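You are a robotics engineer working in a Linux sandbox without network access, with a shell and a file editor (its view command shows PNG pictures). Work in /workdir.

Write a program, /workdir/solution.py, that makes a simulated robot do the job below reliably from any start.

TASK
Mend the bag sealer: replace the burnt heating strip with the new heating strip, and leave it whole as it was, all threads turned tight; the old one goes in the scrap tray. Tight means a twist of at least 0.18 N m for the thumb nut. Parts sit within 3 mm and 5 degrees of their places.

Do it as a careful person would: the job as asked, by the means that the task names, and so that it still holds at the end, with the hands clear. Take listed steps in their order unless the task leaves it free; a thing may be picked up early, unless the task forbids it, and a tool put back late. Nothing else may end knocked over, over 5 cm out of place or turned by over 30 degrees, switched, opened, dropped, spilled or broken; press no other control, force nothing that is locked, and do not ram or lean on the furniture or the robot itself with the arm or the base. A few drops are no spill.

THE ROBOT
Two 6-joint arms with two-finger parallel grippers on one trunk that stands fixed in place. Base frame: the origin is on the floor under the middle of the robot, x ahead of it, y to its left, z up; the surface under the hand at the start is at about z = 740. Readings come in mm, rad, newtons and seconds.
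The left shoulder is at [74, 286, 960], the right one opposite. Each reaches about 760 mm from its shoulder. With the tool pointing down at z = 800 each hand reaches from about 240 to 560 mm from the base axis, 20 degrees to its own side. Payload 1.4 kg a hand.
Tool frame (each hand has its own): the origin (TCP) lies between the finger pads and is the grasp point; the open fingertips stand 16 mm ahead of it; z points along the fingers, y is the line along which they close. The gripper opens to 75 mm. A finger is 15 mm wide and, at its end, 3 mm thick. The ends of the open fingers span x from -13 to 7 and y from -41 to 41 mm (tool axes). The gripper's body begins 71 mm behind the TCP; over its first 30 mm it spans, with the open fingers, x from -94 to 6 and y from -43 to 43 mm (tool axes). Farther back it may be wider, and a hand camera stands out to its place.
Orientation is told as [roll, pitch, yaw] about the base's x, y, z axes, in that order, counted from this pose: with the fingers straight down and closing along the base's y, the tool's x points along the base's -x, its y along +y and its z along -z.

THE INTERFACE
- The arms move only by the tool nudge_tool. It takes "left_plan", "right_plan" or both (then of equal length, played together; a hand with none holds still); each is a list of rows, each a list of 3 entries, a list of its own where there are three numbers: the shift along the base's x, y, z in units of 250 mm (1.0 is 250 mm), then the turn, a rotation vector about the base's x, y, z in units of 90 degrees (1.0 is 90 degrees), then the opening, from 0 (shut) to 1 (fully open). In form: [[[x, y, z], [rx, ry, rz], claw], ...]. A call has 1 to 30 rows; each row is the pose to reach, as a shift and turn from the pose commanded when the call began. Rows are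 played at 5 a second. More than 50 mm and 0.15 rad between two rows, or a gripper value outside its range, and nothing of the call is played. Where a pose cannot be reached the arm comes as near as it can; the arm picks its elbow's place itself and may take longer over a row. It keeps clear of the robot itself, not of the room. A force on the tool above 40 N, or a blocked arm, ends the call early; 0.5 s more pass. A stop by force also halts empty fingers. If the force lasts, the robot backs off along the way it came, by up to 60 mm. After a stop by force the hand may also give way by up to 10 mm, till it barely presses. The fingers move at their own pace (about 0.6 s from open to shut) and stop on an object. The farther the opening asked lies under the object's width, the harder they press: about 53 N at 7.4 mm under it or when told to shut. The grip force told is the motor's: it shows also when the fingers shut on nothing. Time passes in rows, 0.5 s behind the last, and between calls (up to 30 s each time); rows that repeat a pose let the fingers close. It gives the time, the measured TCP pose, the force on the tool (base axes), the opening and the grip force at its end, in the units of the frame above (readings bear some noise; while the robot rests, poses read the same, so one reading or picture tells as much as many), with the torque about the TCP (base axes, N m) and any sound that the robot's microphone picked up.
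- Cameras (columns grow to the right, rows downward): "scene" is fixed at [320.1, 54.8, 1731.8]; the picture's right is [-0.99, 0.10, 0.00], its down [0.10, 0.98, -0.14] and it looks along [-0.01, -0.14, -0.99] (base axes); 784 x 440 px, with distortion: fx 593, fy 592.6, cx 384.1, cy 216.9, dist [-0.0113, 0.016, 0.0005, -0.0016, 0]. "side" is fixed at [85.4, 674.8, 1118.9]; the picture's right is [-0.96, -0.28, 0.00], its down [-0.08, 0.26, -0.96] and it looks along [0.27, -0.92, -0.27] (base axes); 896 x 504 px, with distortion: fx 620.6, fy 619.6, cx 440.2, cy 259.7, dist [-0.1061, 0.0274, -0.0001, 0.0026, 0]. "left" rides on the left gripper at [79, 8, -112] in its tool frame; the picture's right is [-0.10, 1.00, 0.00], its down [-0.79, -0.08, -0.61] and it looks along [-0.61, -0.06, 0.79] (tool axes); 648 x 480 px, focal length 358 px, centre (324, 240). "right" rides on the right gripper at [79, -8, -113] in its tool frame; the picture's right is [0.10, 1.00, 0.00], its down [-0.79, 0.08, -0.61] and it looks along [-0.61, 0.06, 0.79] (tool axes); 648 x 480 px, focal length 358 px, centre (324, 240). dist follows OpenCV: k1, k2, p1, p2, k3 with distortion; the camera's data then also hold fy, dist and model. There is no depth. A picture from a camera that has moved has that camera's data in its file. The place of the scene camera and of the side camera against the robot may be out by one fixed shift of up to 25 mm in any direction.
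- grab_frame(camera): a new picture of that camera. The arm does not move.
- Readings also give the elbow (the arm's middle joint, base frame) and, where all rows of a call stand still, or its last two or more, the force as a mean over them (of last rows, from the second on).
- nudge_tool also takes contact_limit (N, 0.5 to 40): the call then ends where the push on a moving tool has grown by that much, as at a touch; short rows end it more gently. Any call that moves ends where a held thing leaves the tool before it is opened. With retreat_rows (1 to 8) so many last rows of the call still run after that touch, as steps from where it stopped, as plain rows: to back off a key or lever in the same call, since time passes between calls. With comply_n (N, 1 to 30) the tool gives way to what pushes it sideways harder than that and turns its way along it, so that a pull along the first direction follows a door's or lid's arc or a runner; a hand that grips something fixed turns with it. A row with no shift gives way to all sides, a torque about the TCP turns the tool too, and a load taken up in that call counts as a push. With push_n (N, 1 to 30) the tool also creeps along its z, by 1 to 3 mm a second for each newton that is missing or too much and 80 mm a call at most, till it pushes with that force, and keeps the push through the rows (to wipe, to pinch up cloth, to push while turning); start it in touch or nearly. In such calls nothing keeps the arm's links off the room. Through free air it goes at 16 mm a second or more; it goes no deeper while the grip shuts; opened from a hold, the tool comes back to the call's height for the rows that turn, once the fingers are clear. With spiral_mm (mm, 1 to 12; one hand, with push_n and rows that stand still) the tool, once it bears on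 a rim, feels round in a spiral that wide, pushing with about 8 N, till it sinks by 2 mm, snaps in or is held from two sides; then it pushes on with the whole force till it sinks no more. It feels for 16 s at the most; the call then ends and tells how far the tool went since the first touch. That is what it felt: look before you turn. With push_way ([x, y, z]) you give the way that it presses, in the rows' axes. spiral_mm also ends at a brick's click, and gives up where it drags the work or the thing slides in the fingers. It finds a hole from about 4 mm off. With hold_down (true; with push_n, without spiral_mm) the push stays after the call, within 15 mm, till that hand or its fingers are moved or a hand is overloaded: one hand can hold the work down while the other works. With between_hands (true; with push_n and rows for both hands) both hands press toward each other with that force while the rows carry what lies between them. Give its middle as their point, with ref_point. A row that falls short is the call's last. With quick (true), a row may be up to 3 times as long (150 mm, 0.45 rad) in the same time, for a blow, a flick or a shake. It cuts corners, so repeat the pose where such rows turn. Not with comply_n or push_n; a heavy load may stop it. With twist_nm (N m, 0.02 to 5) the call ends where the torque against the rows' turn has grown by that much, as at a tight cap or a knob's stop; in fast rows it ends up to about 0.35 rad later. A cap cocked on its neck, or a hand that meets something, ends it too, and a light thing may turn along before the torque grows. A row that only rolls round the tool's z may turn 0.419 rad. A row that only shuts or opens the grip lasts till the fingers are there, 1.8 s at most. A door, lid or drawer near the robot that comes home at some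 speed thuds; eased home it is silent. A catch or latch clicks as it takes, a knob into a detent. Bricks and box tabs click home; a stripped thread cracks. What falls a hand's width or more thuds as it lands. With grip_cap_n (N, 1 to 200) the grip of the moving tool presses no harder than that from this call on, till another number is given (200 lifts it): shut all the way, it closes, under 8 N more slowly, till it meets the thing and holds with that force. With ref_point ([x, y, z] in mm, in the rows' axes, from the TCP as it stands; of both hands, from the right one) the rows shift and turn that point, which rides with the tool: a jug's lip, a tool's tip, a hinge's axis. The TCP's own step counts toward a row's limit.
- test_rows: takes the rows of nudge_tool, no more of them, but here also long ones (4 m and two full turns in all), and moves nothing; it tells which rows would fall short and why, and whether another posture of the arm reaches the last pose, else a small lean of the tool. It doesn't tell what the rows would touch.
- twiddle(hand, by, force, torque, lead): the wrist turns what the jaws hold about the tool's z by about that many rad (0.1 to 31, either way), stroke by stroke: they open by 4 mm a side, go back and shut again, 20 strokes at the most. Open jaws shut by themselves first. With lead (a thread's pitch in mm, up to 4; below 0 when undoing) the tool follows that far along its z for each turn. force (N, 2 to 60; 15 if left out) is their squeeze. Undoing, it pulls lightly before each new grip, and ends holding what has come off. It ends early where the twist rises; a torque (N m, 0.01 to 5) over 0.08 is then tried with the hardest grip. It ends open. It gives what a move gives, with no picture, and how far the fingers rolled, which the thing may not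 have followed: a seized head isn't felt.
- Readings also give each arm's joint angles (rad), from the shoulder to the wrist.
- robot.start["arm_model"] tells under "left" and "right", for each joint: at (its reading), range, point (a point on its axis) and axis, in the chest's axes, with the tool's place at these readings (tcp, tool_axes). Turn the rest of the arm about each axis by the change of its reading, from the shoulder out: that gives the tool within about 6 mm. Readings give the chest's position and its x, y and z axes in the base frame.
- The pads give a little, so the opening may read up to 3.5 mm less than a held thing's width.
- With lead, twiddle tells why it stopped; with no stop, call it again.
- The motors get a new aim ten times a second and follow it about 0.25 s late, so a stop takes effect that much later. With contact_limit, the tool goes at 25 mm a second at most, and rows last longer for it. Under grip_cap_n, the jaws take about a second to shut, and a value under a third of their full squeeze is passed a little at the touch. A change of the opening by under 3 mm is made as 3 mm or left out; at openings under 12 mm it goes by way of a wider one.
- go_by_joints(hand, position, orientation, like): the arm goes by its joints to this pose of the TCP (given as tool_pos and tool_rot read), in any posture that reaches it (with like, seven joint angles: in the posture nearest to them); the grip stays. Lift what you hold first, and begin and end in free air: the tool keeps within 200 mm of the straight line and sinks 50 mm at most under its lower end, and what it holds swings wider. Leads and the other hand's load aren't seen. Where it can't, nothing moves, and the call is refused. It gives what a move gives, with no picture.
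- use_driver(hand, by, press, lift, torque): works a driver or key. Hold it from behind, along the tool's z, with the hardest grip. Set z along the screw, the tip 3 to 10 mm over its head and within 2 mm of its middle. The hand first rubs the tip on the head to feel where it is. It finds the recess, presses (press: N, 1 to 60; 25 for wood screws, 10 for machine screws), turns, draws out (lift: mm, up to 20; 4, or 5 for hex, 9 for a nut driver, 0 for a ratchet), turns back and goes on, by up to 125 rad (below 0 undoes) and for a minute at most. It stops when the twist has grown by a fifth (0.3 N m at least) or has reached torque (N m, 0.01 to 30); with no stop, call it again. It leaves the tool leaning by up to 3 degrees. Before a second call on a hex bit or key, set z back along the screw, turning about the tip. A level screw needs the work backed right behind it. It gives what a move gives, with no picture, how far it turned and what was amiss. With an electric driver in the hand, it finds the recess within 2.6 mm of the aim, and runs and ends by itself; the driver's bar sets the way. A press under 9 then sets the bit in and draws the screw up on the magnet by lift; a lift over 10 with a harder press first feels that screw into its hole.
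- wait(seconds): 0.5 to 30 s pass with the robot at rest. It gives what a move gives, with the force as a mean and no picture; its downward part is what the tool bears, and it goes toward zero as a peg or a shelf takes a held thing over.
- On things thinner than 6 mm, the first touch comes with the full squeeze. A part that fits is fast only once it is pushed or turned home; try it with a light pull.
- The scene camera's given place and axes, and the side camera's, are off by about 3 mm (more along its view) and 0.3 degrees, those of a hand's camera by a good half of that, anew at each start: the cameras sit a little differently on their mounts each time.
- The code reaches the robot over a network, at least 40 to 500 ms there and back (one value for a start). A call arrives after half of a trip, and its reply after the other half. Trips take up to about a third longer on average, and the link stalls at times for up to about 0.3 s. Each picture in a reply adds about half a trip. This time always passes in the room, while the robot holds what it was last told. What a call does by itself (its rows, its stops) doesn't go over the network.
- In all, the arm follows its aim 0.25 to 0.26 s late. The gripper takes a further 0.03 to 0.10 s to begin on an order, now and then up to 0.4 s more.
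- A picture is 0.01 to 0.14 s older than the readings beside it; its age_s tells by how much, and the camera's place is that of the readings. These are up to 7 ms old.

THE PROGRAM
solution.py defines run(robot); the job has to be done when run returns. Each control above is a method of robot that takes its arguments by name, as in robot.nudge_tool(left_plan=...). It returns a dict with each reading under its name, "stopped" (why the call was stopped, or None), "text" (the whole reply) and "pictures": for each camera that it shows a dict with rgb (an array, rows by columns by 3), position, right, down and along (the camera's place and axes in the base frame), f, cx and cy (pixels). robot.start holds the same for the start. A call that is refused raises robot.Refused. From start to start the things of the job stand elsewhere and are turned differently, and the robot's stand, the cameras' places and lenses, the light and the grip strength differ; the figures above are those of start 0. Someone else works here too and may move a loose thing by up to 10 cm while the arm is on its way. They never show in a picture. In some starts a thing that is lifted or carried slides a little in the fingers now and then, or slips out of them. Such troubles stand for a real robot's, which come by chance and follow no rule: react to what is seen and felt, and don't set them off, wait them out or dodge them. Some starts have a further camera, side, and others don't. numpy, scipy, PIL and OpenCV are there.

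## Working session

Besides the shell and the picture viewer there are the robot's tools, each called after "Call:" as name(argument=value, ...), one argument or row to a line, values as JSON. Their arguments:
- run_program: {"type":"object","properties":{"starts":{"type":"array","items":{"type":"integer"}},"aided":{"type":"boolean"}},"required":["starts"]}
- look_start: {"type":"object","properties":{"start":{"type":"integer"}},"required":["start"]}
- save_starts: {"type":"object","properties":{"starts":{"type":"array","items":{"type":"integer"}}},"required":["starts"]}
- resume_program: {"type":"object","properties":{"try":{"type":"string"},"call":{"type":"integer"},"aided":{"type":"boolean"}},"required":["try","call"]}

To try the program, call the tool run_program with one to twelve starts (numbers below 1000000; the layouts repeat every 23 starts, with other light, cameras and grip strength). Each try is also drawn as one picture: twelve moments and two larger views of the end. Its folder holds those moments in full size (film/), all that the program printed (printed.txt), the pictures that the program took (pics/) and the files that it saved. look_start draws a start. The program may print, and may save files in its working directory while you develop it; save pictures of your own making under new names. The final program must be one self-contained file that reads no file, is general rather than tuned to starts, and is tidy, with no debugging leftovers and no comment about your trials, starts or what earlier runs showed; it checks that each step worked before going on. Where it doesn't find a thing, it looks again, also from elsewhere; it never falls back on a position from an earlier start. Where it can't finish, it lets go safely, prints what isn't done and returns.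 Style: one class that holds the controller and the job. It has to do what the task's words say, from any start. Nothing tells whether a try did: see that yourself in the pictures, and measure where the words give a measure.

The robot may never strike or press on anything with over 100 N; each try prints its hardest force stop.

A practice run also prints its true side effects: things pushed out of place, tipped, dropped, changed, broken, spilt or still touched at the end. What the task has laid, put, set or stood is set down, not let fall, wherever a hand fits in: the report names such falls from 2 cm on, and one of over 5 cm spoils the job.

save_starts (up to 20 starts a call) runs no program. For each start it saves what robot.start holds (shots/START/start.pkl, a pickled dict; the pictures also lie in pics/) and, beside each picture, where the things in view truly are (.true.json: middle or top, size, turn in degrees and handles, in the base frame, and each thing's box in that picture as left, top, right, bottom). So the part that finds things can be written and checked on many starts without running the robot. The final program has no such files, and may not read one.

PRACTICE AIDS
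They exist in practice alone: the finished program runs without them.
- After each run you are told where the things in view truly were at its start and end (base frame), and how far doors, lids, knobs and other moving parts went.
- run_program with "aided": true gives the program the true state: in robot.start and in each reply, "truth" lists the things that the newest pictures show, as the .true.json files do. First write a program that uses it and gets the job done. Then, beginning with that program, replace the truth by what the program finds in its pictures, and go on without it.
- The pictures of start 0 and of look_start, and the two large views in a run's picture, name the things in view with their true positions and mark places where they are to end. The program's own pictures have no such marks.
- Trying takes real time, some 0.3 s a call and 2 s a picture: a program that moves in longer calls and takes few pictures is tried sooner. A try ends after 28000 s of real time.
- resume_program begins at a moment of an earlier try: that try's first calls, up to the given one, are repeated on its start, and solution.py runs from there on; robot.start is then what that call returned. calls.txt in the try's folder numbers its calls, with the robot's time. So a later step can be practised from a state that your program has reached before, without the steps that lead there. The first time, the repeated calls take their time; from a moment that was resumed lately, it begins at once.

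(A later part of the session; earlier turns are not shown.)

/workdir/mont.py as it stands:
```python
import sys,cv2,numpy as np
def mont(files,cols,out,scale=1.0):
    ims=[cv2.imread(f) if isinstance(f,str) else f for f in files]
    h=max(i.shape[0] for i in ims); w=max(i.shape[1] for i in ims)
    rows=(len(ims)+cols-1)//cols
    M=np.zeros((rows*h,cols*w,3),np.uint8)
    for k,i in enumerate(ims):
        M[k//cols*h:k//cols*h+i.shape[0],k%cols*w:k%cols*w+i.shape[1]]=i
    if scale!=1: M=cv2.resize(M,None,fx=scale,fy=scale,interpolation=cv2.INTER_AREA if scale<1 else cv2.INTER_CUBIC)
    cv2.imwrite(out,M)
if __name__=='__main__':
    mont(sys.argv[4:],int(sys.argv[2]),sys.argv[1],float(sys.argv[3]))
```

```bash
cd /workdir; cat > lib0.py <<'E'
import pickle, time
import numpy as np, cv2
from scipy.spatial.transform import Rotation as Rot
R0=np.diag([-1.,1,-1])
def rpy(r,p,y): return Rot.from_euler('xyz',[r,p,y]).as_matrix()@R0
def rv(v): return Rot.from_rotvec(v).as_matrix()
def lg(R): return Rot.from_matrix(R).as_rotvec()
D=np.pi/180
class B:
    def __init__(s,robot):
        s.r=robot; s.st=robot.start; s.claw={h:1.0 if s.st[h+'_grip_width']>70 else 0.0 for h in('left','right')}; s.log=[]
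    def pos(s,h): return np.array(s.st[h+'_tool_pos'],float)
    def rot(s,h): return rpy(*s.st[h+'_tool_rot'])
    def call(s,name,**kw):
        t=time.time()
        out=getattr(s.r,name)(**kw)
        if 'time' in out and 'left_tool_pos' in out: s.st=out
        s.log.append((name,kw,{k:v for k,v in out.items()}))
        return out
    def show(s,h,tag=''):
        st=s.st
        print(tag,'t=%.1f'%st['time'],h,st[h+'_tool_pos'],np.round(np.array(st[h+'_tool_rot'])/D,1).tolist(),'F',st[h+'_force'],'M',st[h+'_moment'],'w',st[h+'_grip_width'],st[h+'_finger_force'],'stop',st['stopped'])
    def rel(s,h,d=(0,0,0),w=(0,0,0),claw=None,step=35,hold=1,astep=0.13,**kw):
        d=np.array(d,float); w=np.array(w,float)
        if claw is not None: s.claw[h]=claw
        n=max(1,int(np.ceil(max(np.linalg.norm(d)/step,np.linalg.norm(w)/astep))))
        k=int(np.ceil((n+hold)/30))
        if k>1:
            for i in range(k): o=s.rel(h,d/k,w/k,None,step,hold,astep,**kw)
            return o
        rows=[[(d*min(i,n)/n/250).tolist(),(w*min(i,n)/n/(np.pi/2)).tolist(),s.claw[h]] for i in range(1,n+1+hold)]
        return s.call('nudge_tool',**{h+'_plan':rows},**kw)
    def go(s,h,p,R=None,claw=None,it=1,**kw):
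        for i in range(it):
            o=s.rel(h,np.array(p)-s.pos(h),lg(R@s.rot(h).T) if R is not None else (0,0,0),claw,**kw)
        return o
    def pic(s,cam):
        o=s.call('grab_frame',camera=cam)
        return o['pictures'][cam]
    def save(s):
        pickle.dump(s.log,open('log.pkl','wb'))
    def things(s,name):
        return [t for t in s.r.start['truth'] if t['name']==name and 'centre' in t]
E
cat > e1.py <<'E'
def run(robot):
    b=B(robot)
    print(robot.start.keys()); print(type(robot.start['truth']))
    print(str(robot.start['truth'])[:600])
    rear=np.array([454,-159,836.]);front=np.array([445,57,836.])
    o=b.go('left',[250,330,1000]); print(o['text']); print(o.keys(), list(o['pictures']))
    b.show('left')
    for k in range(3):
        b.go('right',rear+[0,0,110],rpy(0,0,0)); b.show('right')
    o=b.call('grab_frame',camera='right'); print(o['text']); print(o.keys()); print(str(o.get('truth'))[:500])
    b.go('right',rear+[0,0,50],rpy(0,0,0),it=2); b.show('right'); b.pic('right')
    b.go('right',rear+[-30,0,50],rpy(0,-30*D,0),it=2); b.show('right'); b.pic('right')
    b.go('right',rear+[0,0,60],rpy(0,0,0)); b.show('right')
    b.go('right',(rear+front)/2+[0,0,60],rpy(0,0,90*D),it=2); b.show('right'); b.pic('right'); b.pic('scene'); b.pic('side')
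    b.go('right',[237,-75,900],rpy(0,0,90*D),it=2); b.show('right')
    b.go('right',[237,-150,790],rpy(0,0,90*D),it=2); b.show('right'); b.pic('right')
    b.go('right',[237,-150,790],rpy(0,0,0),it=2); b.show('right'); b.pic('right')
    b.rel('right',claw=0.0,hold=5); b.show('right'); b.pic('right')
    b.save()
E
cat lib0.py e1.py > solution.py
```

```text
(no output)
```

Call:
run_program(
  starts=[2],
  aided=true,
)

```text
start 2: the program ran to its end; ended at 31 s after 27 calls; force stops 0; side effects: none; picture: runs/003_start2/film.png
truly, at the start (base frame, mm): bag sealer middle [446.0, -79.0, 803.0], turned -88.0 degrees; new heating strip middle [237.0, -75.0, 748.0], turned -92.0 degrees; strip cover middle [449.0, -51.0, 823.0], turned -88.0 degrees; thumb nut middle [445.0, 57.0, 836.0], turned -88.0 degrees; thumb nut middle [454.0, -159.0, 836.0], turned -88.0 degrees; burnt heating strip middle [449.0, -51.0, 821.0], turned -88.0 degrees; scrap tray top [366.0, 228.0, 744.0], turned -161.0 degrees; sealer arm middle [461.0, -353.0, 958.0], turned to 140.0 degrees (shut 0.0, open 140.0); spares tray middle [232.0, -75.0, 748.0], turned -92.0 degrees; scrap tray middle [366.0, 228.0, 748.0], turned -161.0 degrees; bag sealer leaflet middle [673.0, -18.0, 873.0], turned -95.0 degrees
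truly, at the end (base frame, mm): bag sealer middle [446.0, -79.0, 803.0], turned -88.0 degrees; new heating strip middle [237.0, -75.0, 748.0], turned -92.0 degrees; strip cover middle [449.0, -51.0, 823.0], turned -88.0 degrees; thumb nut middle [445.0, 57.0, 836.0], turned -88.0 degrees; thumb nut middle [454.0, -159.0, 836.0], turned -88.0 degrees; burnt heating strip middle [449.0, -51.0, 821.0], turned -88.0 degrees; scrap tray top [366.0, 228.0, 744.0], turned -161.0 degrees; spares tray middle [232.0, -75.0, 748.0], turned -92.0 degrees; scrap tray middle [366.0, 228.0, 748.0], turned -161.0 degrees; sealer arm middle [461.0, -353.0, 958.0], turned to 140.0 degrees (shut 0.0, open 140.0); bag sealer leaflet middle [673.0, -18.0, 873.0], turned -95.0 degrees
truly, parts that move: sealer arm turns from 0 (shut) to 140 (open) degrees: 140 at the start, 140 to 140 on the way, 140 at the end
 [2.094, -2.269]
chest position: [0.0, -0.0, 960.0]
chest axes: [[1.0, 0.0, 0.0], [0.0, 1.0, 0.0], [0.0, 0.0, 1.0]]
dict_keys(['stopped', 'text', 'time', 'left_tool_pos', 'left_tool_rot', 'left_force', 'left_moment', 'left_grip_width', 'left_finger_force', 'left_joint angles', 'left_elbow', 'right_tool_pos', 'right_tool_rot', 'right_force', 'right_moment', 'right_grip_width', 'right_finger_force', 'right_joint angles', 'right_elbow', "left joints allow a turn about the tool's z of", 'chest position', 'chest axes', 'truth', 'pictures']) []
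 t=2.4 left [253.2, 330.4, 999.3] [0.7, -0.1, 0.0] F [0.9, 0.3, 0.0] M [0.04, 0.01, -0.02] w 75.0 0.1 stop None
 t=4.2 right [455.3, -159.0, 947.6] [0.2, -0.3, 0.1] F [2.7, -0.2, 0.6] M [0.0, -0.03, 0.02] w 75.0 0.1 stop None
 t=5.2 right [452.7, -159.6, 942.9] [0.0, 0.5, -0.1] F [0.6, -0.3, 0.2] M [0.03, 0.0, 0.02] w 75.0 0.1 stop None
 t=6.2 right [454.6, -158.8, 946.6] [0.0, -0.2, 0.2] F [-0.3, -0.3, 0.1] M [0.01, 0.01, 0.01] w 75.0 0.0 stop None
taken
dict_keys(['stopped', 'text', 'taken', 'truth', 'pictures'])
[{'name': 'bag sealer', 'centre': [446.0, -79.0, 803.0], 'size': [320.0, 93.0, 126.0], 'yaw': -88.0, 'tilt': 0, 'foot_top_z': [740.0, 866.0]}, {'name': 'new heating strip', 'centre': [237.0, -75.0, 748.0], 'size': [236.0, 14.0, 9.0], 'yaw': -92.0, 'tilt': 0, 'foot_top_z': [744.0, 753.0]}, {'name': 'strip cover', 'centre': [449.0, -51.0, 823.0], 'size': [246.0, 24.0, 11.0], 'yaw': -88.0, 'tilt': 0, 'foot_top_z': [818.0, 829.0]}, {'name': 'thumb nut', 'centre': [445.0, 57.0, 836.0], 'size': [26.0,
 t=8.6 right [453.5, -159.2, 886.1] [-0.2, 0.2, -0.2] F [-0.3, 0.3, 0.1] M [0.03, -0.03, 0.02] w 75.0 0.1 stop None
 t=11.6 right [423.7, -159.5, 884.6] [-0.2, -29.8, -0.2] F [0.2, -0.8, 0.3] M [0.0, -0.03, 0.04] w 75.0 0.0 stop None
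 t=13.5 right [453.5, -158.0, 897.5] [0.2, -0.6, -0.1] F [-0.8, 0.2, 0.1] M [-0.04, 0.0, -0.05] w 75.0 0.1 stop None
 t=18.0 right [448.2, -52.3, 892.9] [0.3, 0.3, 89.9] F [0.6, 1.0, 0.3] M [-0.03, -0.01, 0.01] w 75.0 0.0 stop None
 t=21.6 right [236.8, -74.7, 901.6] [-0.1, -0.1, 89.8] F [-0.7, 0.1, 0.2] M [0.0, -0.01, 0.01] w 75.0 0.1 stop None
 t=24.2 right [235.0, -150.7, 789.2] [0.3, 0.1, 90.3] F [0.8, -0.2, 0.1] M [-0.03, -0.03, -0.01] w 75.0 0.1 stop None
 t=28.8 right [236.6, -150.8, 790.0] [0.0, -0.2, 0.0] F [1.9, 0.7, -0.9] M [-0.01, 0.03, 0.02] w 75.0 0.0 stop None
 t=31.1 right [236.6, -151.1, 790.7] [-0.1, 0.1, -0.3] F [0.3, -0.8, 0.2] M [-0.04, 0.05, 0.01] w 0.0 35.0 stop None
```

```bash
cd /workdir; ls runs/003_start2 runs/003_start2/*/; cat runs/003_start2/calls.txt | head -8 | cut -c1-250; head -30 runs/003_start2/printed.txt | cut -c1-300
```

```text
runs/003_start2:
calls.txt
film
film.png
log.pkl
pics
printed.txt
solution.py

runs/003_start2/film/:
00_0s.png
01_5s.png
02_5s.png
03_11s.png
04_17s.png
05_17s.png
06_18s.png
07_18s.png
08_23s.png
09_29s.png
10_29s.png
11_31s.png

runs/003_start2/pics/:
000_left.json
000_left.png
000_right.json
000_right.png
000_scene.json
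000_scene.png
000_side.json
000_side.png
006_right.json
006_right.png
009_right.json
009_right.png
013_right.json
013_right.png
018_right.json
018_right.png
019_scene.json
019_scene.png
020_side.json
020_side.png
026_right.json
026_right.png
030_right.json
030_right.png
032_right.json
032_right.png
1 2.4 s nudge_tool
2 4.2 s nudge_tool
3 5.2 s nudge_tool
4 6.2 s nudge_tool
5 6.3 s grab_frame
6 7.6 s nudge_tool
7 8.6 s nudge_tool
8 8.7 s grab_frame
dict_keys(['stopped', 'text', 'time', 'left_tool_pos', 'left_tool_rot', 'left_force', 'left_moment', 'left_grip_width', 'left_finger_force', 'left_joint angles', 'left_elbow', 'right_tool_pos', 'right_tool_rot', 'right_force', 'right_moment', 'right_grip_width', 'right_finger_force', 'right_joint an
<class 'list'>
[{'name': 'bag sealer', 'centre': [446.0, -79.0, 803.0], 'size': [320.0, 93.0, 126.0], 'yaw': -88.0, 'tilt': 0, 'foot_top_z': [740.0, 866.0]}, {'name': 'new heating strip', 'centre': [237.0, -75.0, 748.0], 'size': [236.0, 14.0, 9.0], 'yaw': -92.0, 'tilt': 0, 'foot_top_z': [744.0, 753.0]}, {'name': '
time: 2.4
left_tool_pos: [253.2, 330.4, 999.3]
left_tool_rot: [0.012, -0.002, 0.0]
left_force: [0.9, 0.3, 0.0]
left_moment: [0.04, 0.01, -0.02]
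left_grip_width: 75.0
left_finger_force: 0.1
left_joint angles: [-0.119, -0.126, 0.0, 1.868, 1.398, 1.583, -0.12]
left_elbow: [47.0, 297.9, 1221.8]
right_tool_pos: [302.2, -140.0, 999.7]
right_tool_rot: [0.002, 0.004, 0.002]
right_force: [-0.2, 0.2, -0.1]
right_moment: [0.03, -0.01, -0.01]
right_grip_width: 75.0
right_finger_force: 0.0
right_joint angles: [0.508, 0.218, 0.0, 1.506, 1.419, 1.567, 0.506]
right_elbow: [127.1, -262.1, 1218.1]
left joints allow a turn about the tool's z of: [2.094, -2.269]
chest position: [0.0, -0.0, 960.0]
chest axes: [[1.0, 0.0, 0.0], [0.0, 1.0, 0.0], [0.0, 0.0, 1.0]]
dict_keys(['stopped', 'text', 'time', 'left_tool_pos', 'left_tool_rot', 'left_force', 'left_moment', 'left_grip_width', 'left_finger_force', 'left_joint angles', 'left_elbow', 'right_tool_pos', 'right_tool_rot', 'right_force', 'right_moment', 'right_grip_width', 'right_finger_force', 'right_joint an
 t=2.4 left [253.2, 330.4, 999.3] [0.7, -0.1, 0.0] F [0.9, 0.3, 0.0] M [0.04, 0.01, -0.02] w 75.0 0.1 stop None
 t=4.2 right [455.3, -159.0, 947.6] [0.2, -0.3, 0.1] F [2.7, -0.2, 0.6] M [0.0, -0.03, 0.02] w 75.0 0.1 stop None
 t=5.2 right [452.7, -159.6, 942.9] [0.0, 0.5, -0.1] F [0.6, -0.3, 0.2] M [0.03, 0.0, 0.02] w 75.0 0.1 stop None
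 t=6.2 right [454.6, -158.8, 946.6] [0.0, -0.2, 0.2] F [-0.3, -0.3, 0.1] M [0.01, 0.01, 0.01] w 75.0 0.0 stop None
taken
dict_keys(['stopped', 'text', 'taken', 'truth', 'pictures'])
```

```bash
cd /workdir; P=runs/003_start2/pics; python3 mont.py v/a.png 3 1 $P/006_right.png $P/009_right.png $P/013_right.png $P/018_right.png $P/026_right.png $P/032_right.png
```

```text
(no output)
```

View /workdir/v/a.png

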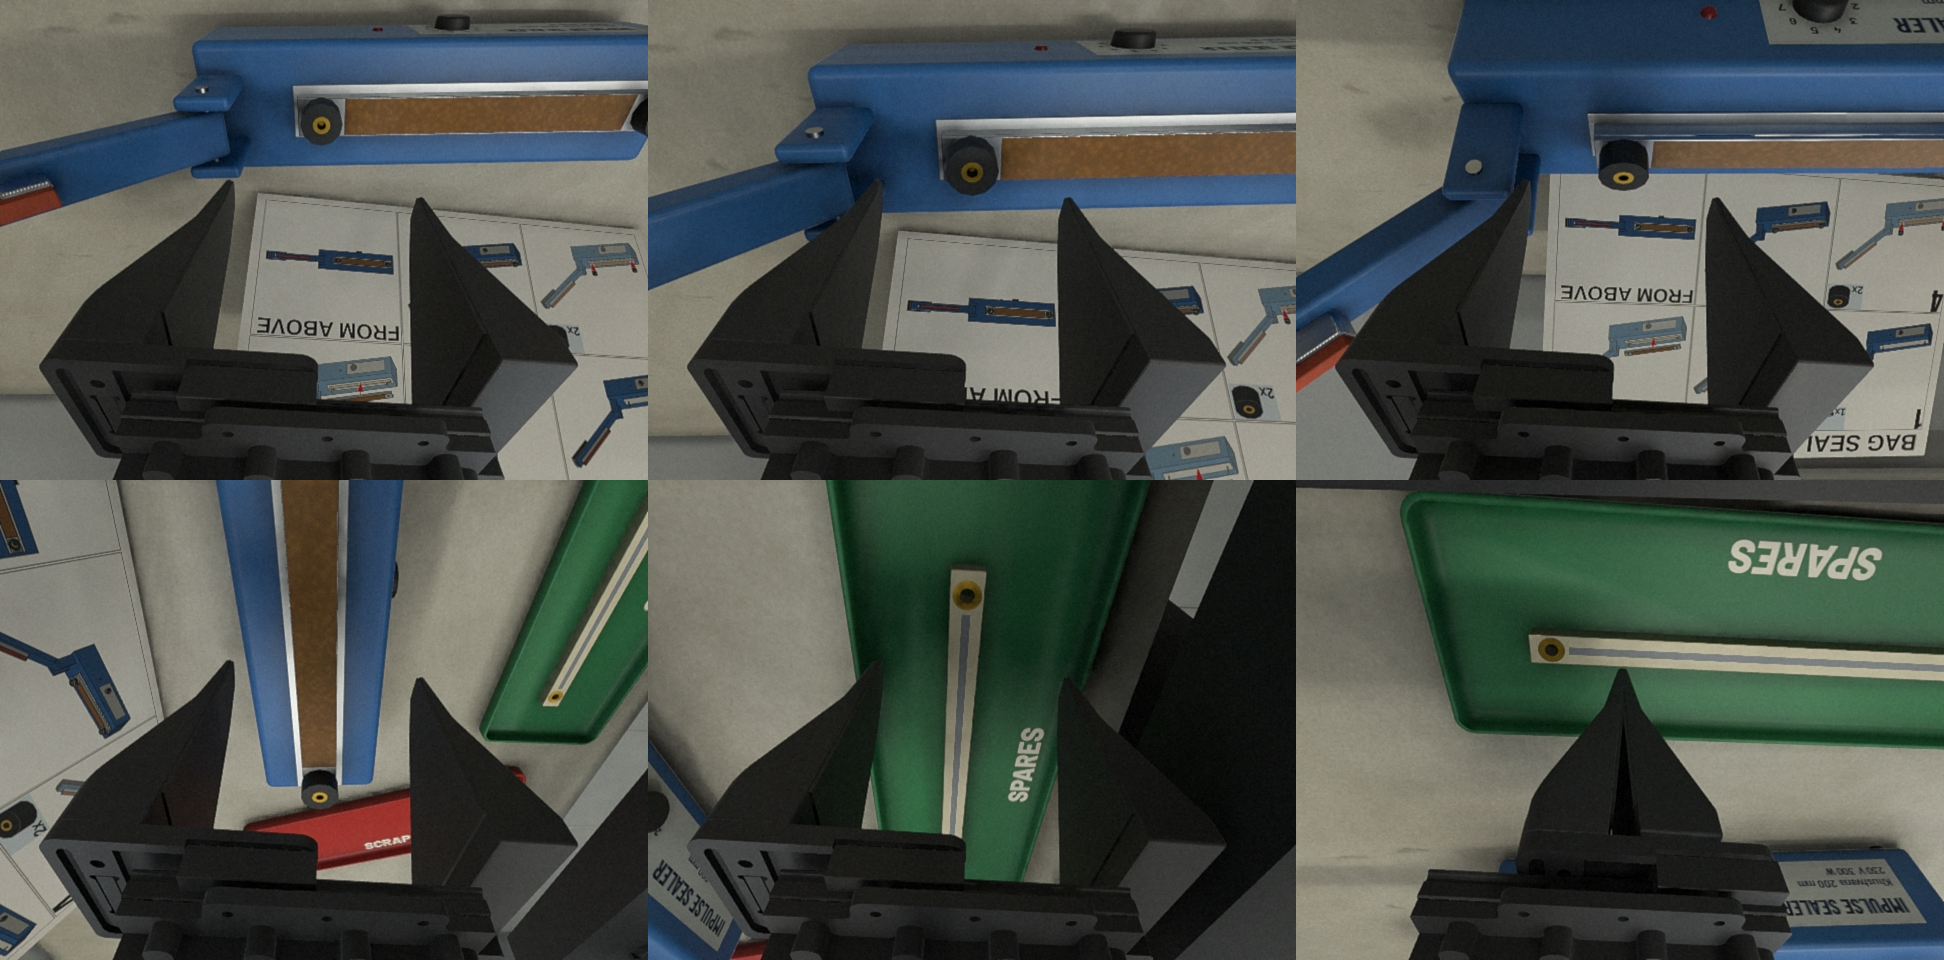

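```bash
cd /workdir; cat > crop.py <<'E'
import sys,cv2
from mont import mont
# usage: crop.py out cols scale file:x0,y0,w,h ...
ims=[]
sc=float(sys.argv[3])
for a in sys.argv[4:]:
    f,b=a.split(':');x,y,w,h=map(int,b.split(','))
    i=cv2.imread(f)[y:y+h,x:x+w]
    i=cv2.resize(i,None,fx=sc,fy=sc,interpolation=cv2.INTER_CUBIC)
    i=(255*(i/255.)**0.7).astype('uint8')
    ims.append(i)
mont(ims,int(sys.argv[2]),sys.argv[1])
E
P=runs/003_start2/pics; python3 crop.py v/a.png 3 4 $P/009_right.png:270,100,120,110 $P/013_right.png:270,95,120,110 $P/018_right.png:260,250,120,110 $P/026_right.png:260,70,120,110 $P/030_right.png:210,120,120,110 $P/032_right.png:270,170,120,110
python3 - <<'E'
import json,numpy as np
P='runs/003_start2/pics/'
def proj(f,p):
    c=json.load(open(P+f+'.json'));d=np.array(p)-c['position']
    z=d@c['along'];return np.round([c['cx']+c['f']*(d@c['right'])/z,c['cy']+c['f']*(d@c['down'])/z,z],1)
for f in ['006_right','009_right','013_right']: print(proj(f,[454,-159,843]))
print(proj('018_right',[445,57,843]))
print(proj('026_right',[237-3.8,-75-108,753]))
E
```

```text
[323.3 125.3 218.9]
[323.4 173.8 171.9]
[323.5 174.9 181.6]
[313.  313.4 242.9]
[335.9 107.9 146.2]
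```

View /workdir/v/a.png

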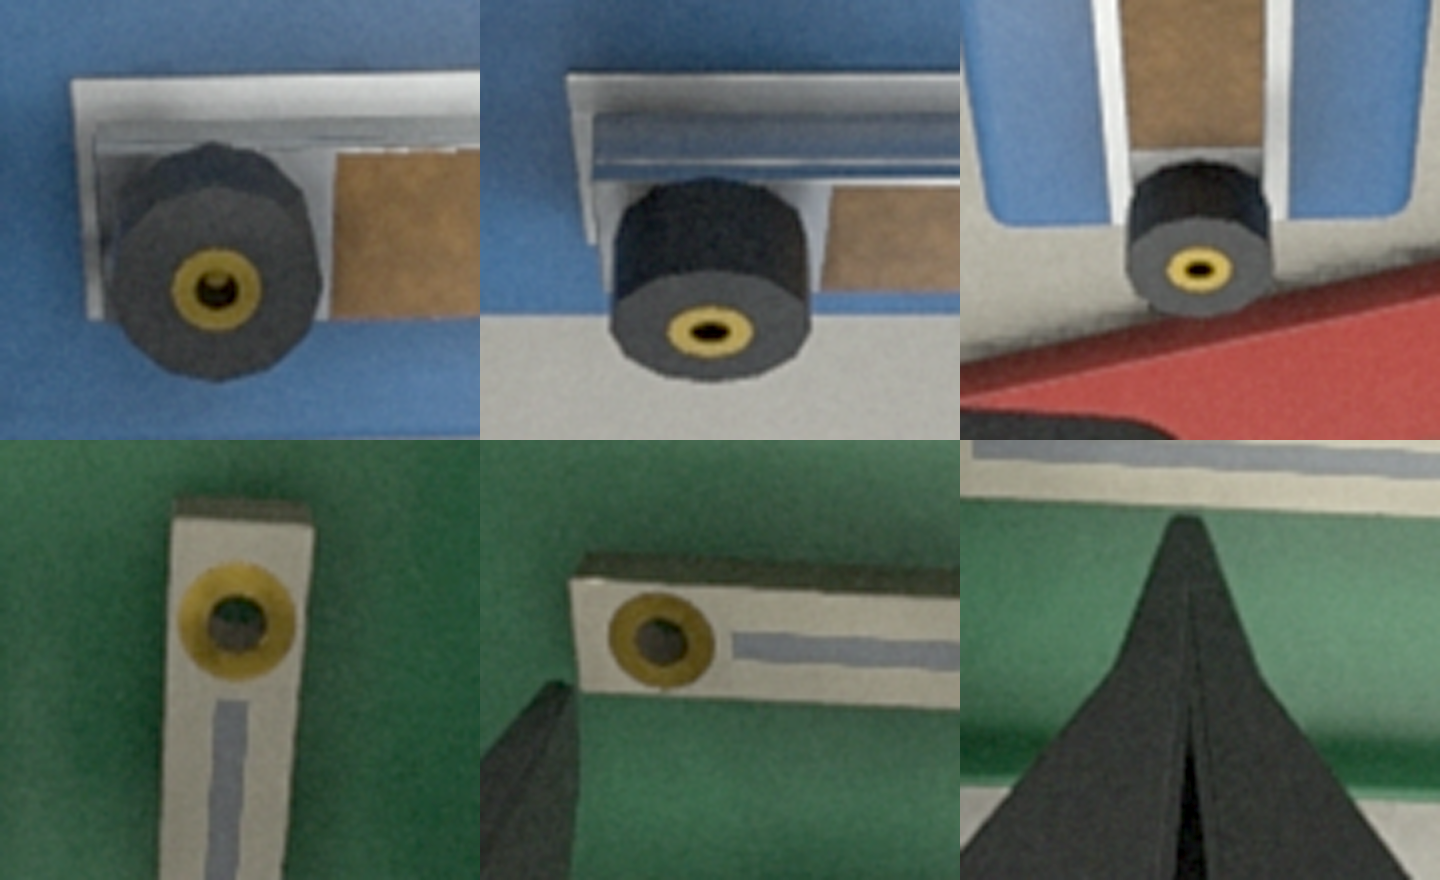

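```bash
cd /workdir; cat >> lib0.py <<'E'
def proj(c,p):
    d=np.array(p,float)-c['position']; z=d@c['along']
    return np.array([c['cx']+c['f']*(d@c['right'])/z,c['cy']+c['f']*(d@c['down'])/z])
def hit(c,uv,z):
    d=np.array(c['along'])+np.array(c['right'])*(uv[0]-c['cx'])/c['f']+np.array(c['down'])*(uv[1]-c['cy'])/c['f']
    return np.array(c['position'])+d*(z-c['position'][2])/d[2]
def brass(c,p,rad=45):
    im=cv2.GaussianBlur(c['rgb'].astype(np.float32),(0,0),0.8)
    r,g,bl=im[...,0],im[...,1],im[...,2]
    m=((g-bl)>0.33*g)&(g>0.72*r)&(g<1.02*r)&(g>45)
    n,lab,st,ce=cv2.connectedComponentsWithStats(m.astype(np.uint8))
    u=proj(c,p); best=None
    for i in range(1,n):
        if st[i,4]<40 or st[i,4]>1500: continue
        pts=np.column_stack(np.nonzero(lab==i))[:,::-1].astype(np.int32)
        h=cv2.convexHull(pts); M=cv2.moments(h); cc=np.array([M['m10'],M['m01']])/M['m00']
        d=np.linalg.norm(cc-u)
        if d<rad and (best is None or st[i,4]>best[0]): best=(st[i,4],cc)
    return hit(c,best[1],p[2])
def extra(o):
    keep=[l for l in o['text'].split('\n') if not l.startswith(('left_','right_','chest','time'))]
    print('   >>',keep)
E
cat > e2.py <<'E'
def run(robot):
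    b=B(robot)
    rear=np.array([454,-159,843.]);front=np.array([445,57,843.])
    b.go('left',[250,330,1000])
    for h,n,yaw,spot in (('right',rear,20*D,[345,-200]),('left',front,-32*D,[345,40])):
        R=rpy(0,0,yaw)
        b.go(h,n+[0,0,80],R,claw=0.6,it=1)
        b.go(h,n+[0,0,28],R,it=2); b.show(h)
        n=brass(b.pic(h),n); print('nut',n)
        b.go(h,n+[0,0,6],R,it=2,step=10); b.show(h)
        n=brass(b.pic(h),n); print('nut',n)
        b.go(h,n+[0,0,6],R,it=1,step=10); b.show(h)
        for k in range(8):
            o=b.call('twiddle',hand=h,by=-6.28,force=25,lead=-0.8); b.show(h); extra(o); print([ (t['centre'],t['yaw'],t['tilt']) for t in o['truth'] if t['name']=='thumb nut'])
            c=b.pic(h)
            if b.st[h+'_grip_width']<27: break
        b.claw[h]=0.2
        b.rel(h,[0,0,40],step=8); b.show(h); b.pic(h)
        b.rel(h,[0,0,30]); b.show(h); b.pic(h)
        b.go(h,spot+[900],R); b.go(h,spot+[775],R)
        o=b.rel(h,[0,0,-25],step=3,contact_limit=4); b.show(h); extra(o)
        b.rel(h,claw=0.6); b.rel(h,[0,0,40]); b.pic(h); b.rel(h,[0,0,130])
        b.go(h,[300,-330 if h=='right' else 330,1000])
    b.save()
E
cat lib0.py e2.py > solution.py
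```

```text
(no output)
```

Call:
run_program(
  starts=[2],
  aided=true,
)

```text
start 2: the program ran to its end; ended at 605 s after 61 calls; force stops 1, the hardest at 40 N; side effects: none; picture: runs/004_start2/film.png
truly, at the start (base frame, mm): bag sealer middle [446.0, -79.0, 803.0], turned -88.0 degrees; new heating strip middle [237.0, -75.0, 748.0], turned -92.0 degrees; strip cover middle [449.0, -51.0, 823.0], turned -88.0 degrees; thumb nut middle [445.0, 57.0, 836.0], turned -88.0 degrees; thumb nut middle [454.0, -159.0, 836.0], turned -88.0 degrees; burnt heating strip middle [449.0, -51.0, 821.0], turned -88.0 degrees; scrap tray top [366.0, 228.0, 744.0], turned -161.0 degrees; sealer arm middle [461.0, -353.0, 958.0], turned to 140.0 degrees (shut 0.0, open 140.0); spares tray middle [232.0, -75.0, 748.0], turned -92.0 degrees; scrap tray middle [366.0, 228.0, 748.0], turned -161.0 degrees; bag sealer leaflet middle [673.0, -18.0, 873.0], turned -95.0 degrees
truly, at the end (base frame, mm): bag sealer middle [446.0, -80.0, 803.0], turned -88.0 degrees; new heating strip middle [237.0, -75.0, 748.0], turned -92.0 degrees; strip cover middle [448.0, -51.0, 823.0], turned -87.0 degrees; thumb nut middle [355.0, 32.0, 747.0], turned 96.0 degrees; thumb nut middle [454.0, -159.0, 837.0], turned 9.0 degrees; burnt heating strip middle [449.0, -51.0, 821.0], turned -88.0 degrees; scrap tray top [366.0, 228.0, 744.0], turned -161.0 degrees; sealer arm middle [462.0, -353.0, 958.0], turned to 140.0 degrees (shut 0.0, open 140.0); scrap tray middle [366.0, 228.0, 748.0], turned -161.0 degrees; spares tray middle [232.0, -75.0, 748.0], turned -92.0 degrees
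truly, parts that move: sealer arm turns from 0 (shut) to 140 (open) degrees: 140 at the start, 140 to 140 on the way, 140 at the end
ngers rolled: -6.283', 'strokes: 3']
[([444.0, 56.0, 837.0], -104.0, 0), ([454.0, -159.0, 837.0], 9.0, 0)]
 t=311.6 left [443.0, 54.6, 850.9] [1.6, -2.6, 56.9] F [0.2, 0.2, -1.3] M [0.02, 0.0, 0.02] w 75.0 0.0 stop None
   >> ['stops so far: 1, the hardest at 40 N', 'fingers rolled: -2.618', 'strokes: 4']
[([444.0, 56.0, 838.0], 44.0, 0), ([454.0, -159.0, 837.0], 9.0, 0)]
 t=348.5 left [444.7, 56.5, 850.2] [2.9, -2.4, 56.2] F [-0.5, 0.2, -1.6] M [-0.01, 0.02, 0.0] w 38.2 0.0 stop None
   >> ['stops so far: 1, the hardest at 40 N', 'fingers rolled: -6.283', 'strokes: 3']
[([444.0, 56.0, 839.0], 45.0, 0), ([454.0, -159.0, 837.0], 9.0, 0)]
 t=396.1 left [444.3, 56.2, 849.3] [4.5, -1.6, 54.6] F [-0.2, -0.9, 0.9] M [0.01, 0.0, -0.04] w 75.0 0.0 stop None
   >> ['stops so far: 1, the hardest at 40 N', 'fingers rolled: -6.283', 'strokes: 3']
[([445.0, 56.0, 839.0], 43.0, 0), ([454.0, -159.0, 837.0], 9.0, 0)]
 t=469.1 left [445.7, 59.1, 850.4] [3.1, -2.2, 60.2] F [-0.1, 0.0, 0.1] M [0.0, 0.01, -0.02] w 75.0 0.0 stop None
   >> ['stops so far: 1, the hardest at 40 N', 'fingers rolled: -1.518', 'strokes: 3']
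[([445.0, 56.0, 840.0], 130.0, 0), ([454.0, -159.0, 837.0], 9.0, 0)]
 t=517.4 left [444.8, 56.1, 849.3] [4.4, -2.1, 58.1] F [1.9, -0.8, 0.5] M [0.0, 0.04, 0.0] w 75.0 0.0 stop None
   >> ['stops so far: 1, the hardest at 40 N', 'fingers rolled: -6.283', 'strokes: 3']
[([444.0, 56.0, 840.0], 136.0, 0), ([454.0, -159.0, 837.0], 9.0, 0)]
 t=590.8 left [445.7, 54.7, 856.1] [0.0, 6.1, -69.0] F [1.0, 0.3, 0.0] M [0.02, 0.0, -0.05] w 58.2 0.0 stop None
   >> ['stops so far: 1, the hardest at 40 N', 'fingers rolled: -5.166', 'strokes: 6']
[([445.0, 56.0, 841.0], 67.0, 0), ([454.0, -159.0, 837.0], 9.0, 0)]
 t=592.0 left [445.2, 55.4, 861.2] [0.5, 6.0, -68.9] F [0.3, -0.2, -0.6] M [0.0, -0.01, 0.01] w 23.7 47.6 stop None
 t=592.9 left [442.7, 57.0, 868.8] [0.4, 5.6, -68.9] F [4.1, -2.3, 0.1] M [0.05, -0.01, 0.02] w 23.7 47.5 stop None
 t=598.2 left [342.8, 38.5, 781.9] [0.1, 0.0, -31.7] F [1.6, 0.4, 1.3] M [0.01, 0.0, -0.02] w 23.7 47.2 stop stopped in row 5 (left hand): the force on the tool changed by as much as was asked; the commanded pose now lies on the row's line, as far along as the tool got
   >> ["left joints allow a turn about the tool's z of: [2.269, -1.92]", 'stops so far: 1, the hardest at 40 N', "stopped in row 5 (left hand): the force on the tool changed by as much as was asked; the commanded pose now lies on the row's line, as far along as the tool got"]
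```

```bash
cd /workdir; head -48 runs/004_start2/printed.txt | cut -c1-260; ls runs/004_start2/pics/*png | xargs -n1 basename | tr '\n' ' '
```

```text
 t=6.5 right [453.4, -158.6, 869.4] [-0.1, 0.2, 20.2] F [-0.4, 0.0, 0.2] M [-0.01, 0.02, -0.02] w 44.9 0.1 stop None
nut [ 454.71825626 -159.05236653  843.        ]
 t=9.2 right [454.5, -159.2, 849.0] [0.1, -0.1, 20.1] F [-0.2, 0.4, 0.0] M [0.03, -0.03, 0.01] w 44.9 0.1 stop None
nut [ 449.96491827 -141.5231981   843.        ]
 t=10.6 right [453.3, -146.4, 850.1] [-0.5, -0.2, 19.7] F [-0.3, -1.2, -0.7] M [0.03, 0.02, 0.0] w 45.1 0.8 stop None
 t=81.6 right [455.5, -158.2, 857.5] [0.1, -0.9, 18.1] F [0.6, -1.0, 0.6] M [0.03, -0.03, 0.03] w 75.0 0.1 stop None
   >> ['fingers rolled: -6.283', 'strokes: 5']
[([445.0, 57.0, 836.0], -88.0, 0), ([454.0, -159.0, 837.0], -91.0, 0)]
 t=107.1 right [452.0, -160.0, 858.8] [0.5, 0.2, -61.7] F [-0.4, 0.2, 1.2] M [0.02, 0.04, 0.02] w 0.0 0.0 stop the grip shut on nothing
   >> ['fingers rolled: -1.745', 'strokes: 2', 'stopped: the grip shut on nothing']
[([445.0, 57.0, 836.0], -88.0, 0), ([454.0, -159.0, 837.0], 10.0, 0)]
 t=109.0 right [452.0, -160.2, 893.5] [0.1, 0.3, -61.7] F [0.0, -0.3, 0.3] M [0.03, -0.02, 0.01] w 14.9 0.1 stop None
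 t=110.2 right [453.0, -160.2, 923.2] [0.2, 0.3, -61.7] F [1.0, 0.8, -1.2] M [0.01, 0.02, 0.0] w 14.9 0.0 stop None
 t=117.5 right [348.2, -197.4, 795.5] [0.6, -1.1, 20.5] F [-0.4, 0.2, -0.4] M [-0.04, -0.04, 0.03] w 14.9 0.1 stop stopped in row 10 (right hand): the force on the tool changed by as much as was asked; the commanded pose now lies on the row's line, as far alon
   >> ["right joints allow a turn about the tool's z of: [2.094, -2.094]", 'stops so far: 1, the hardest at 40 N', "stopped in row 10 (right hand): the force on the tool changed by as much as was asked; the commanded pose now lies on the row's line, as far alo
 t=128.4 left [444.5, 57.9, 869.3] [-0.1, 0.2, -31.9] F [2.7, -2.7, 1.2] M [0.06, -0.02, 0.02] w 44.9 0.0 stop None
nut [447.8841787   54.39831289 843.        ]
 t=131.0 left [446.7, 53.5, 848.4] [0.2, 0.0, -32.1] F [0.2, 0.7, 0.6] M [0.0, -0.03, 0.01] w 44.9 0.0 stop None
nut [447.49330718  53.44679871 843.        ]
 t=132.2 left [448.7, 52.6, 848.7] [0.2, 0.0, -32.1] F [-0.6, -0.3, 0.3] M [0.0, -0.02, -0.02] w 44.9 0.1 stop None
 t=188.1 left [448.5, 59.7, 847.7] [2.0, -1.9, 34.3] F [0.2, 0.6, -0.2] M [-0.03, 0.01, 0.01] w 39.1 0.0 stop None
   >> ['stops so far: 1, the hardest at 40 N', 'fingers rolled: -6.283', 'strokes: 7']
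[([444.0, 56.0, 837.0], -106.0, 0), ([454.0, -159.0, 837.0], 9.0, 0)]
 t=236.7 left [443.9, 56.3, 848.9] [2.5, -1.0, 30.4] F [1.2, -1.1, 0.0] M [0.0, 0.01, -0.01] w 74.8 0.0 stop None
   >> ['stops so far: 1, the hardest at 40 N', 'fingers rolled: -6.283', 'strokes: 3']
[([444.0, 56.0, 837.0], -104.0, 0), ([454.0, -159.0, 837.0], 9.0, 0)]
 t=311.6 left [443.0, 54.6, 850.9] [1.6, -2.6, 56.9] F [0.2, 0.2, -1.3] M [0.02, 0.0, 0.02] w 75.0 0.0 stop None
   >> ['stops so far: 1, the hardest at 40 N', 'fingers rolled: -2.618', 'strokes: 4']
[([444.0, 56.0, 838.0], 44.0, 0), ([454.0, -159.0, 837.0], 9.0, 0)]
 t=348.5 left [444.7, 56.5, 850.2] [2.9, -2.4, 56.2] F [-0.5, 0.2, -1.6] M [-0.01, 0.02, 0.0] w 38.2 0.0 stop None
   >> ['stops so far: 1, the hardest at 40 N', 'fingers rolled: -6.283', 'strokes: 3']
[([444.0, 56.0, 839.0], 45.0, 0), ([454.0, -159.0, 837.0], 9.0, 0)]
 t=396.1 left [444.3, 56.2, 849.3] [4.5, -1.6, 54.6] F [-0.2, -0.9, 0.9] M [0.01, 0.0, -0.04] w 75.0 0.0 stop None
   >> ['stops so far: 1, the hardest at 40 N', 'fingers rolled: -6.283', 'strokes: 3']
[([445.0, 56.0, 839.0], 43.0, 0), ([454.0, -159.0, 837.0], 9.0, 0)]
 t=469.1 left [445.7, 59.1, 850.4] [3.1, -2.2, 60.2] F [-0.1, 0.0, 0.1] M [0.0, 0.01, -0.02] w 75.0 0.0 stop None
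   >> ['stops so far: 1, the hardest at 40 N', 'fingers rolled: -1.518', 'strokes: 3']
[([445.0, 56.0, 840.0], 130.0, 0), ([454.0, -159.0, 837.0], 9.0, 0)]
 t=517.4 left [444.8, 56.1, 849.3] [4.4, -2.1, 58.1] F [1.9, -0.8, 0.5] M [0.0, 0.04, 0.0] w 75.0 0.0 stop None
   >> ['stops so far: 1, the hardest at 40 N', 'fingers rolled: -6.283', 'strokes: 3']
[([444.0, 56.0, 840.0], 136.0, 0), ([454.0, -159.0, 837.0], 9.0, 0)]
 t=590.8 left [445.7, 54.7, 856.1] [0.0, 6.1, -69.0] F [1.0, 0.3, 0.0] M [0.02, 0.0, -0.05] w 58.2 0.0 stop None
   >> ['stops so far: 1, the hardest at 40 N', 'fingers rolled: -5.166', 'strokes: 6']
[([445.0, 56.0, 841.0], 67.0, 0), ([454.0, -159.0, 837.0], 9.0, 0)]
 t=592.0 left [445.2, 55.4, 861.2] [0.5, 6.0, -68.9] F [0.3, -0.2, -0.6] M [0.0, -0.01, 0.01] w 23.7 47.6 stop None
 t=592.9 left [442.7, 57.0, 868.8] [0.4, 5.6, -68.9] F [4.1, -2.3, 0.1] M [0.05, -0.01, 0.02] w 23.7 47.5 stop None
 t=598.2 left [342.8, 38.5, 781.9] [0.1, 0.0, -31.7] F [1.6, 0.4, 1.3] M [0.01, 0.0, -0.02] w 23.7 47.2 stop stopped in row 5 (left hand): the force on the tool changed by as much as was asked; the commanded pose now lies on the row's line, as far along as the
   >> ["left joints allow a turn about the tool's z of: [2.269, -1.92]", 'stops so far: 1, the hardest at 40 N', "stopped in row 5 (left hand): the force on the tool changed by as much as was asked; the commanded pose now lies on the row's line, as far along a
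000_left.png 000_right.png 000_scene.png 000_side.png 006_right.png 009_right.png 014_right.png 017_right.png 019_right.png 021_right.png 029_right.png 036_left.png 039_left.png 043_left.png 046_left.png 049_left.png 052_left.png 055_left.png 058_left.png 061_left.png 064_left.png 066_left.png 068_left.png 074_left.png 
```

```bash
cd /workdir; P=runs/004_start2/pics; python3 crop.py v/a.png 4 2 $P/009_right.png:210,110,230,190 $P/014_right.png:210,110,230,190 $P/039_left.png:210,110,230,190 $P/049_left.png:210,110,230,190 $P/064_left.png:210,110,230,190 $P/066_left.png:210,110,230,190  $P/068_left.png:210,110,230,190 $P/074_left.png:210,110,230,190; sed -n 8,12p runs/004_start2/calls.txt
```

```text
8 9.3 s grab_frame
9 10.6 s nudge_tool
10 81.6 s twiddle
11 81.7 s grab_frame
12 107.1 s twiddle
```

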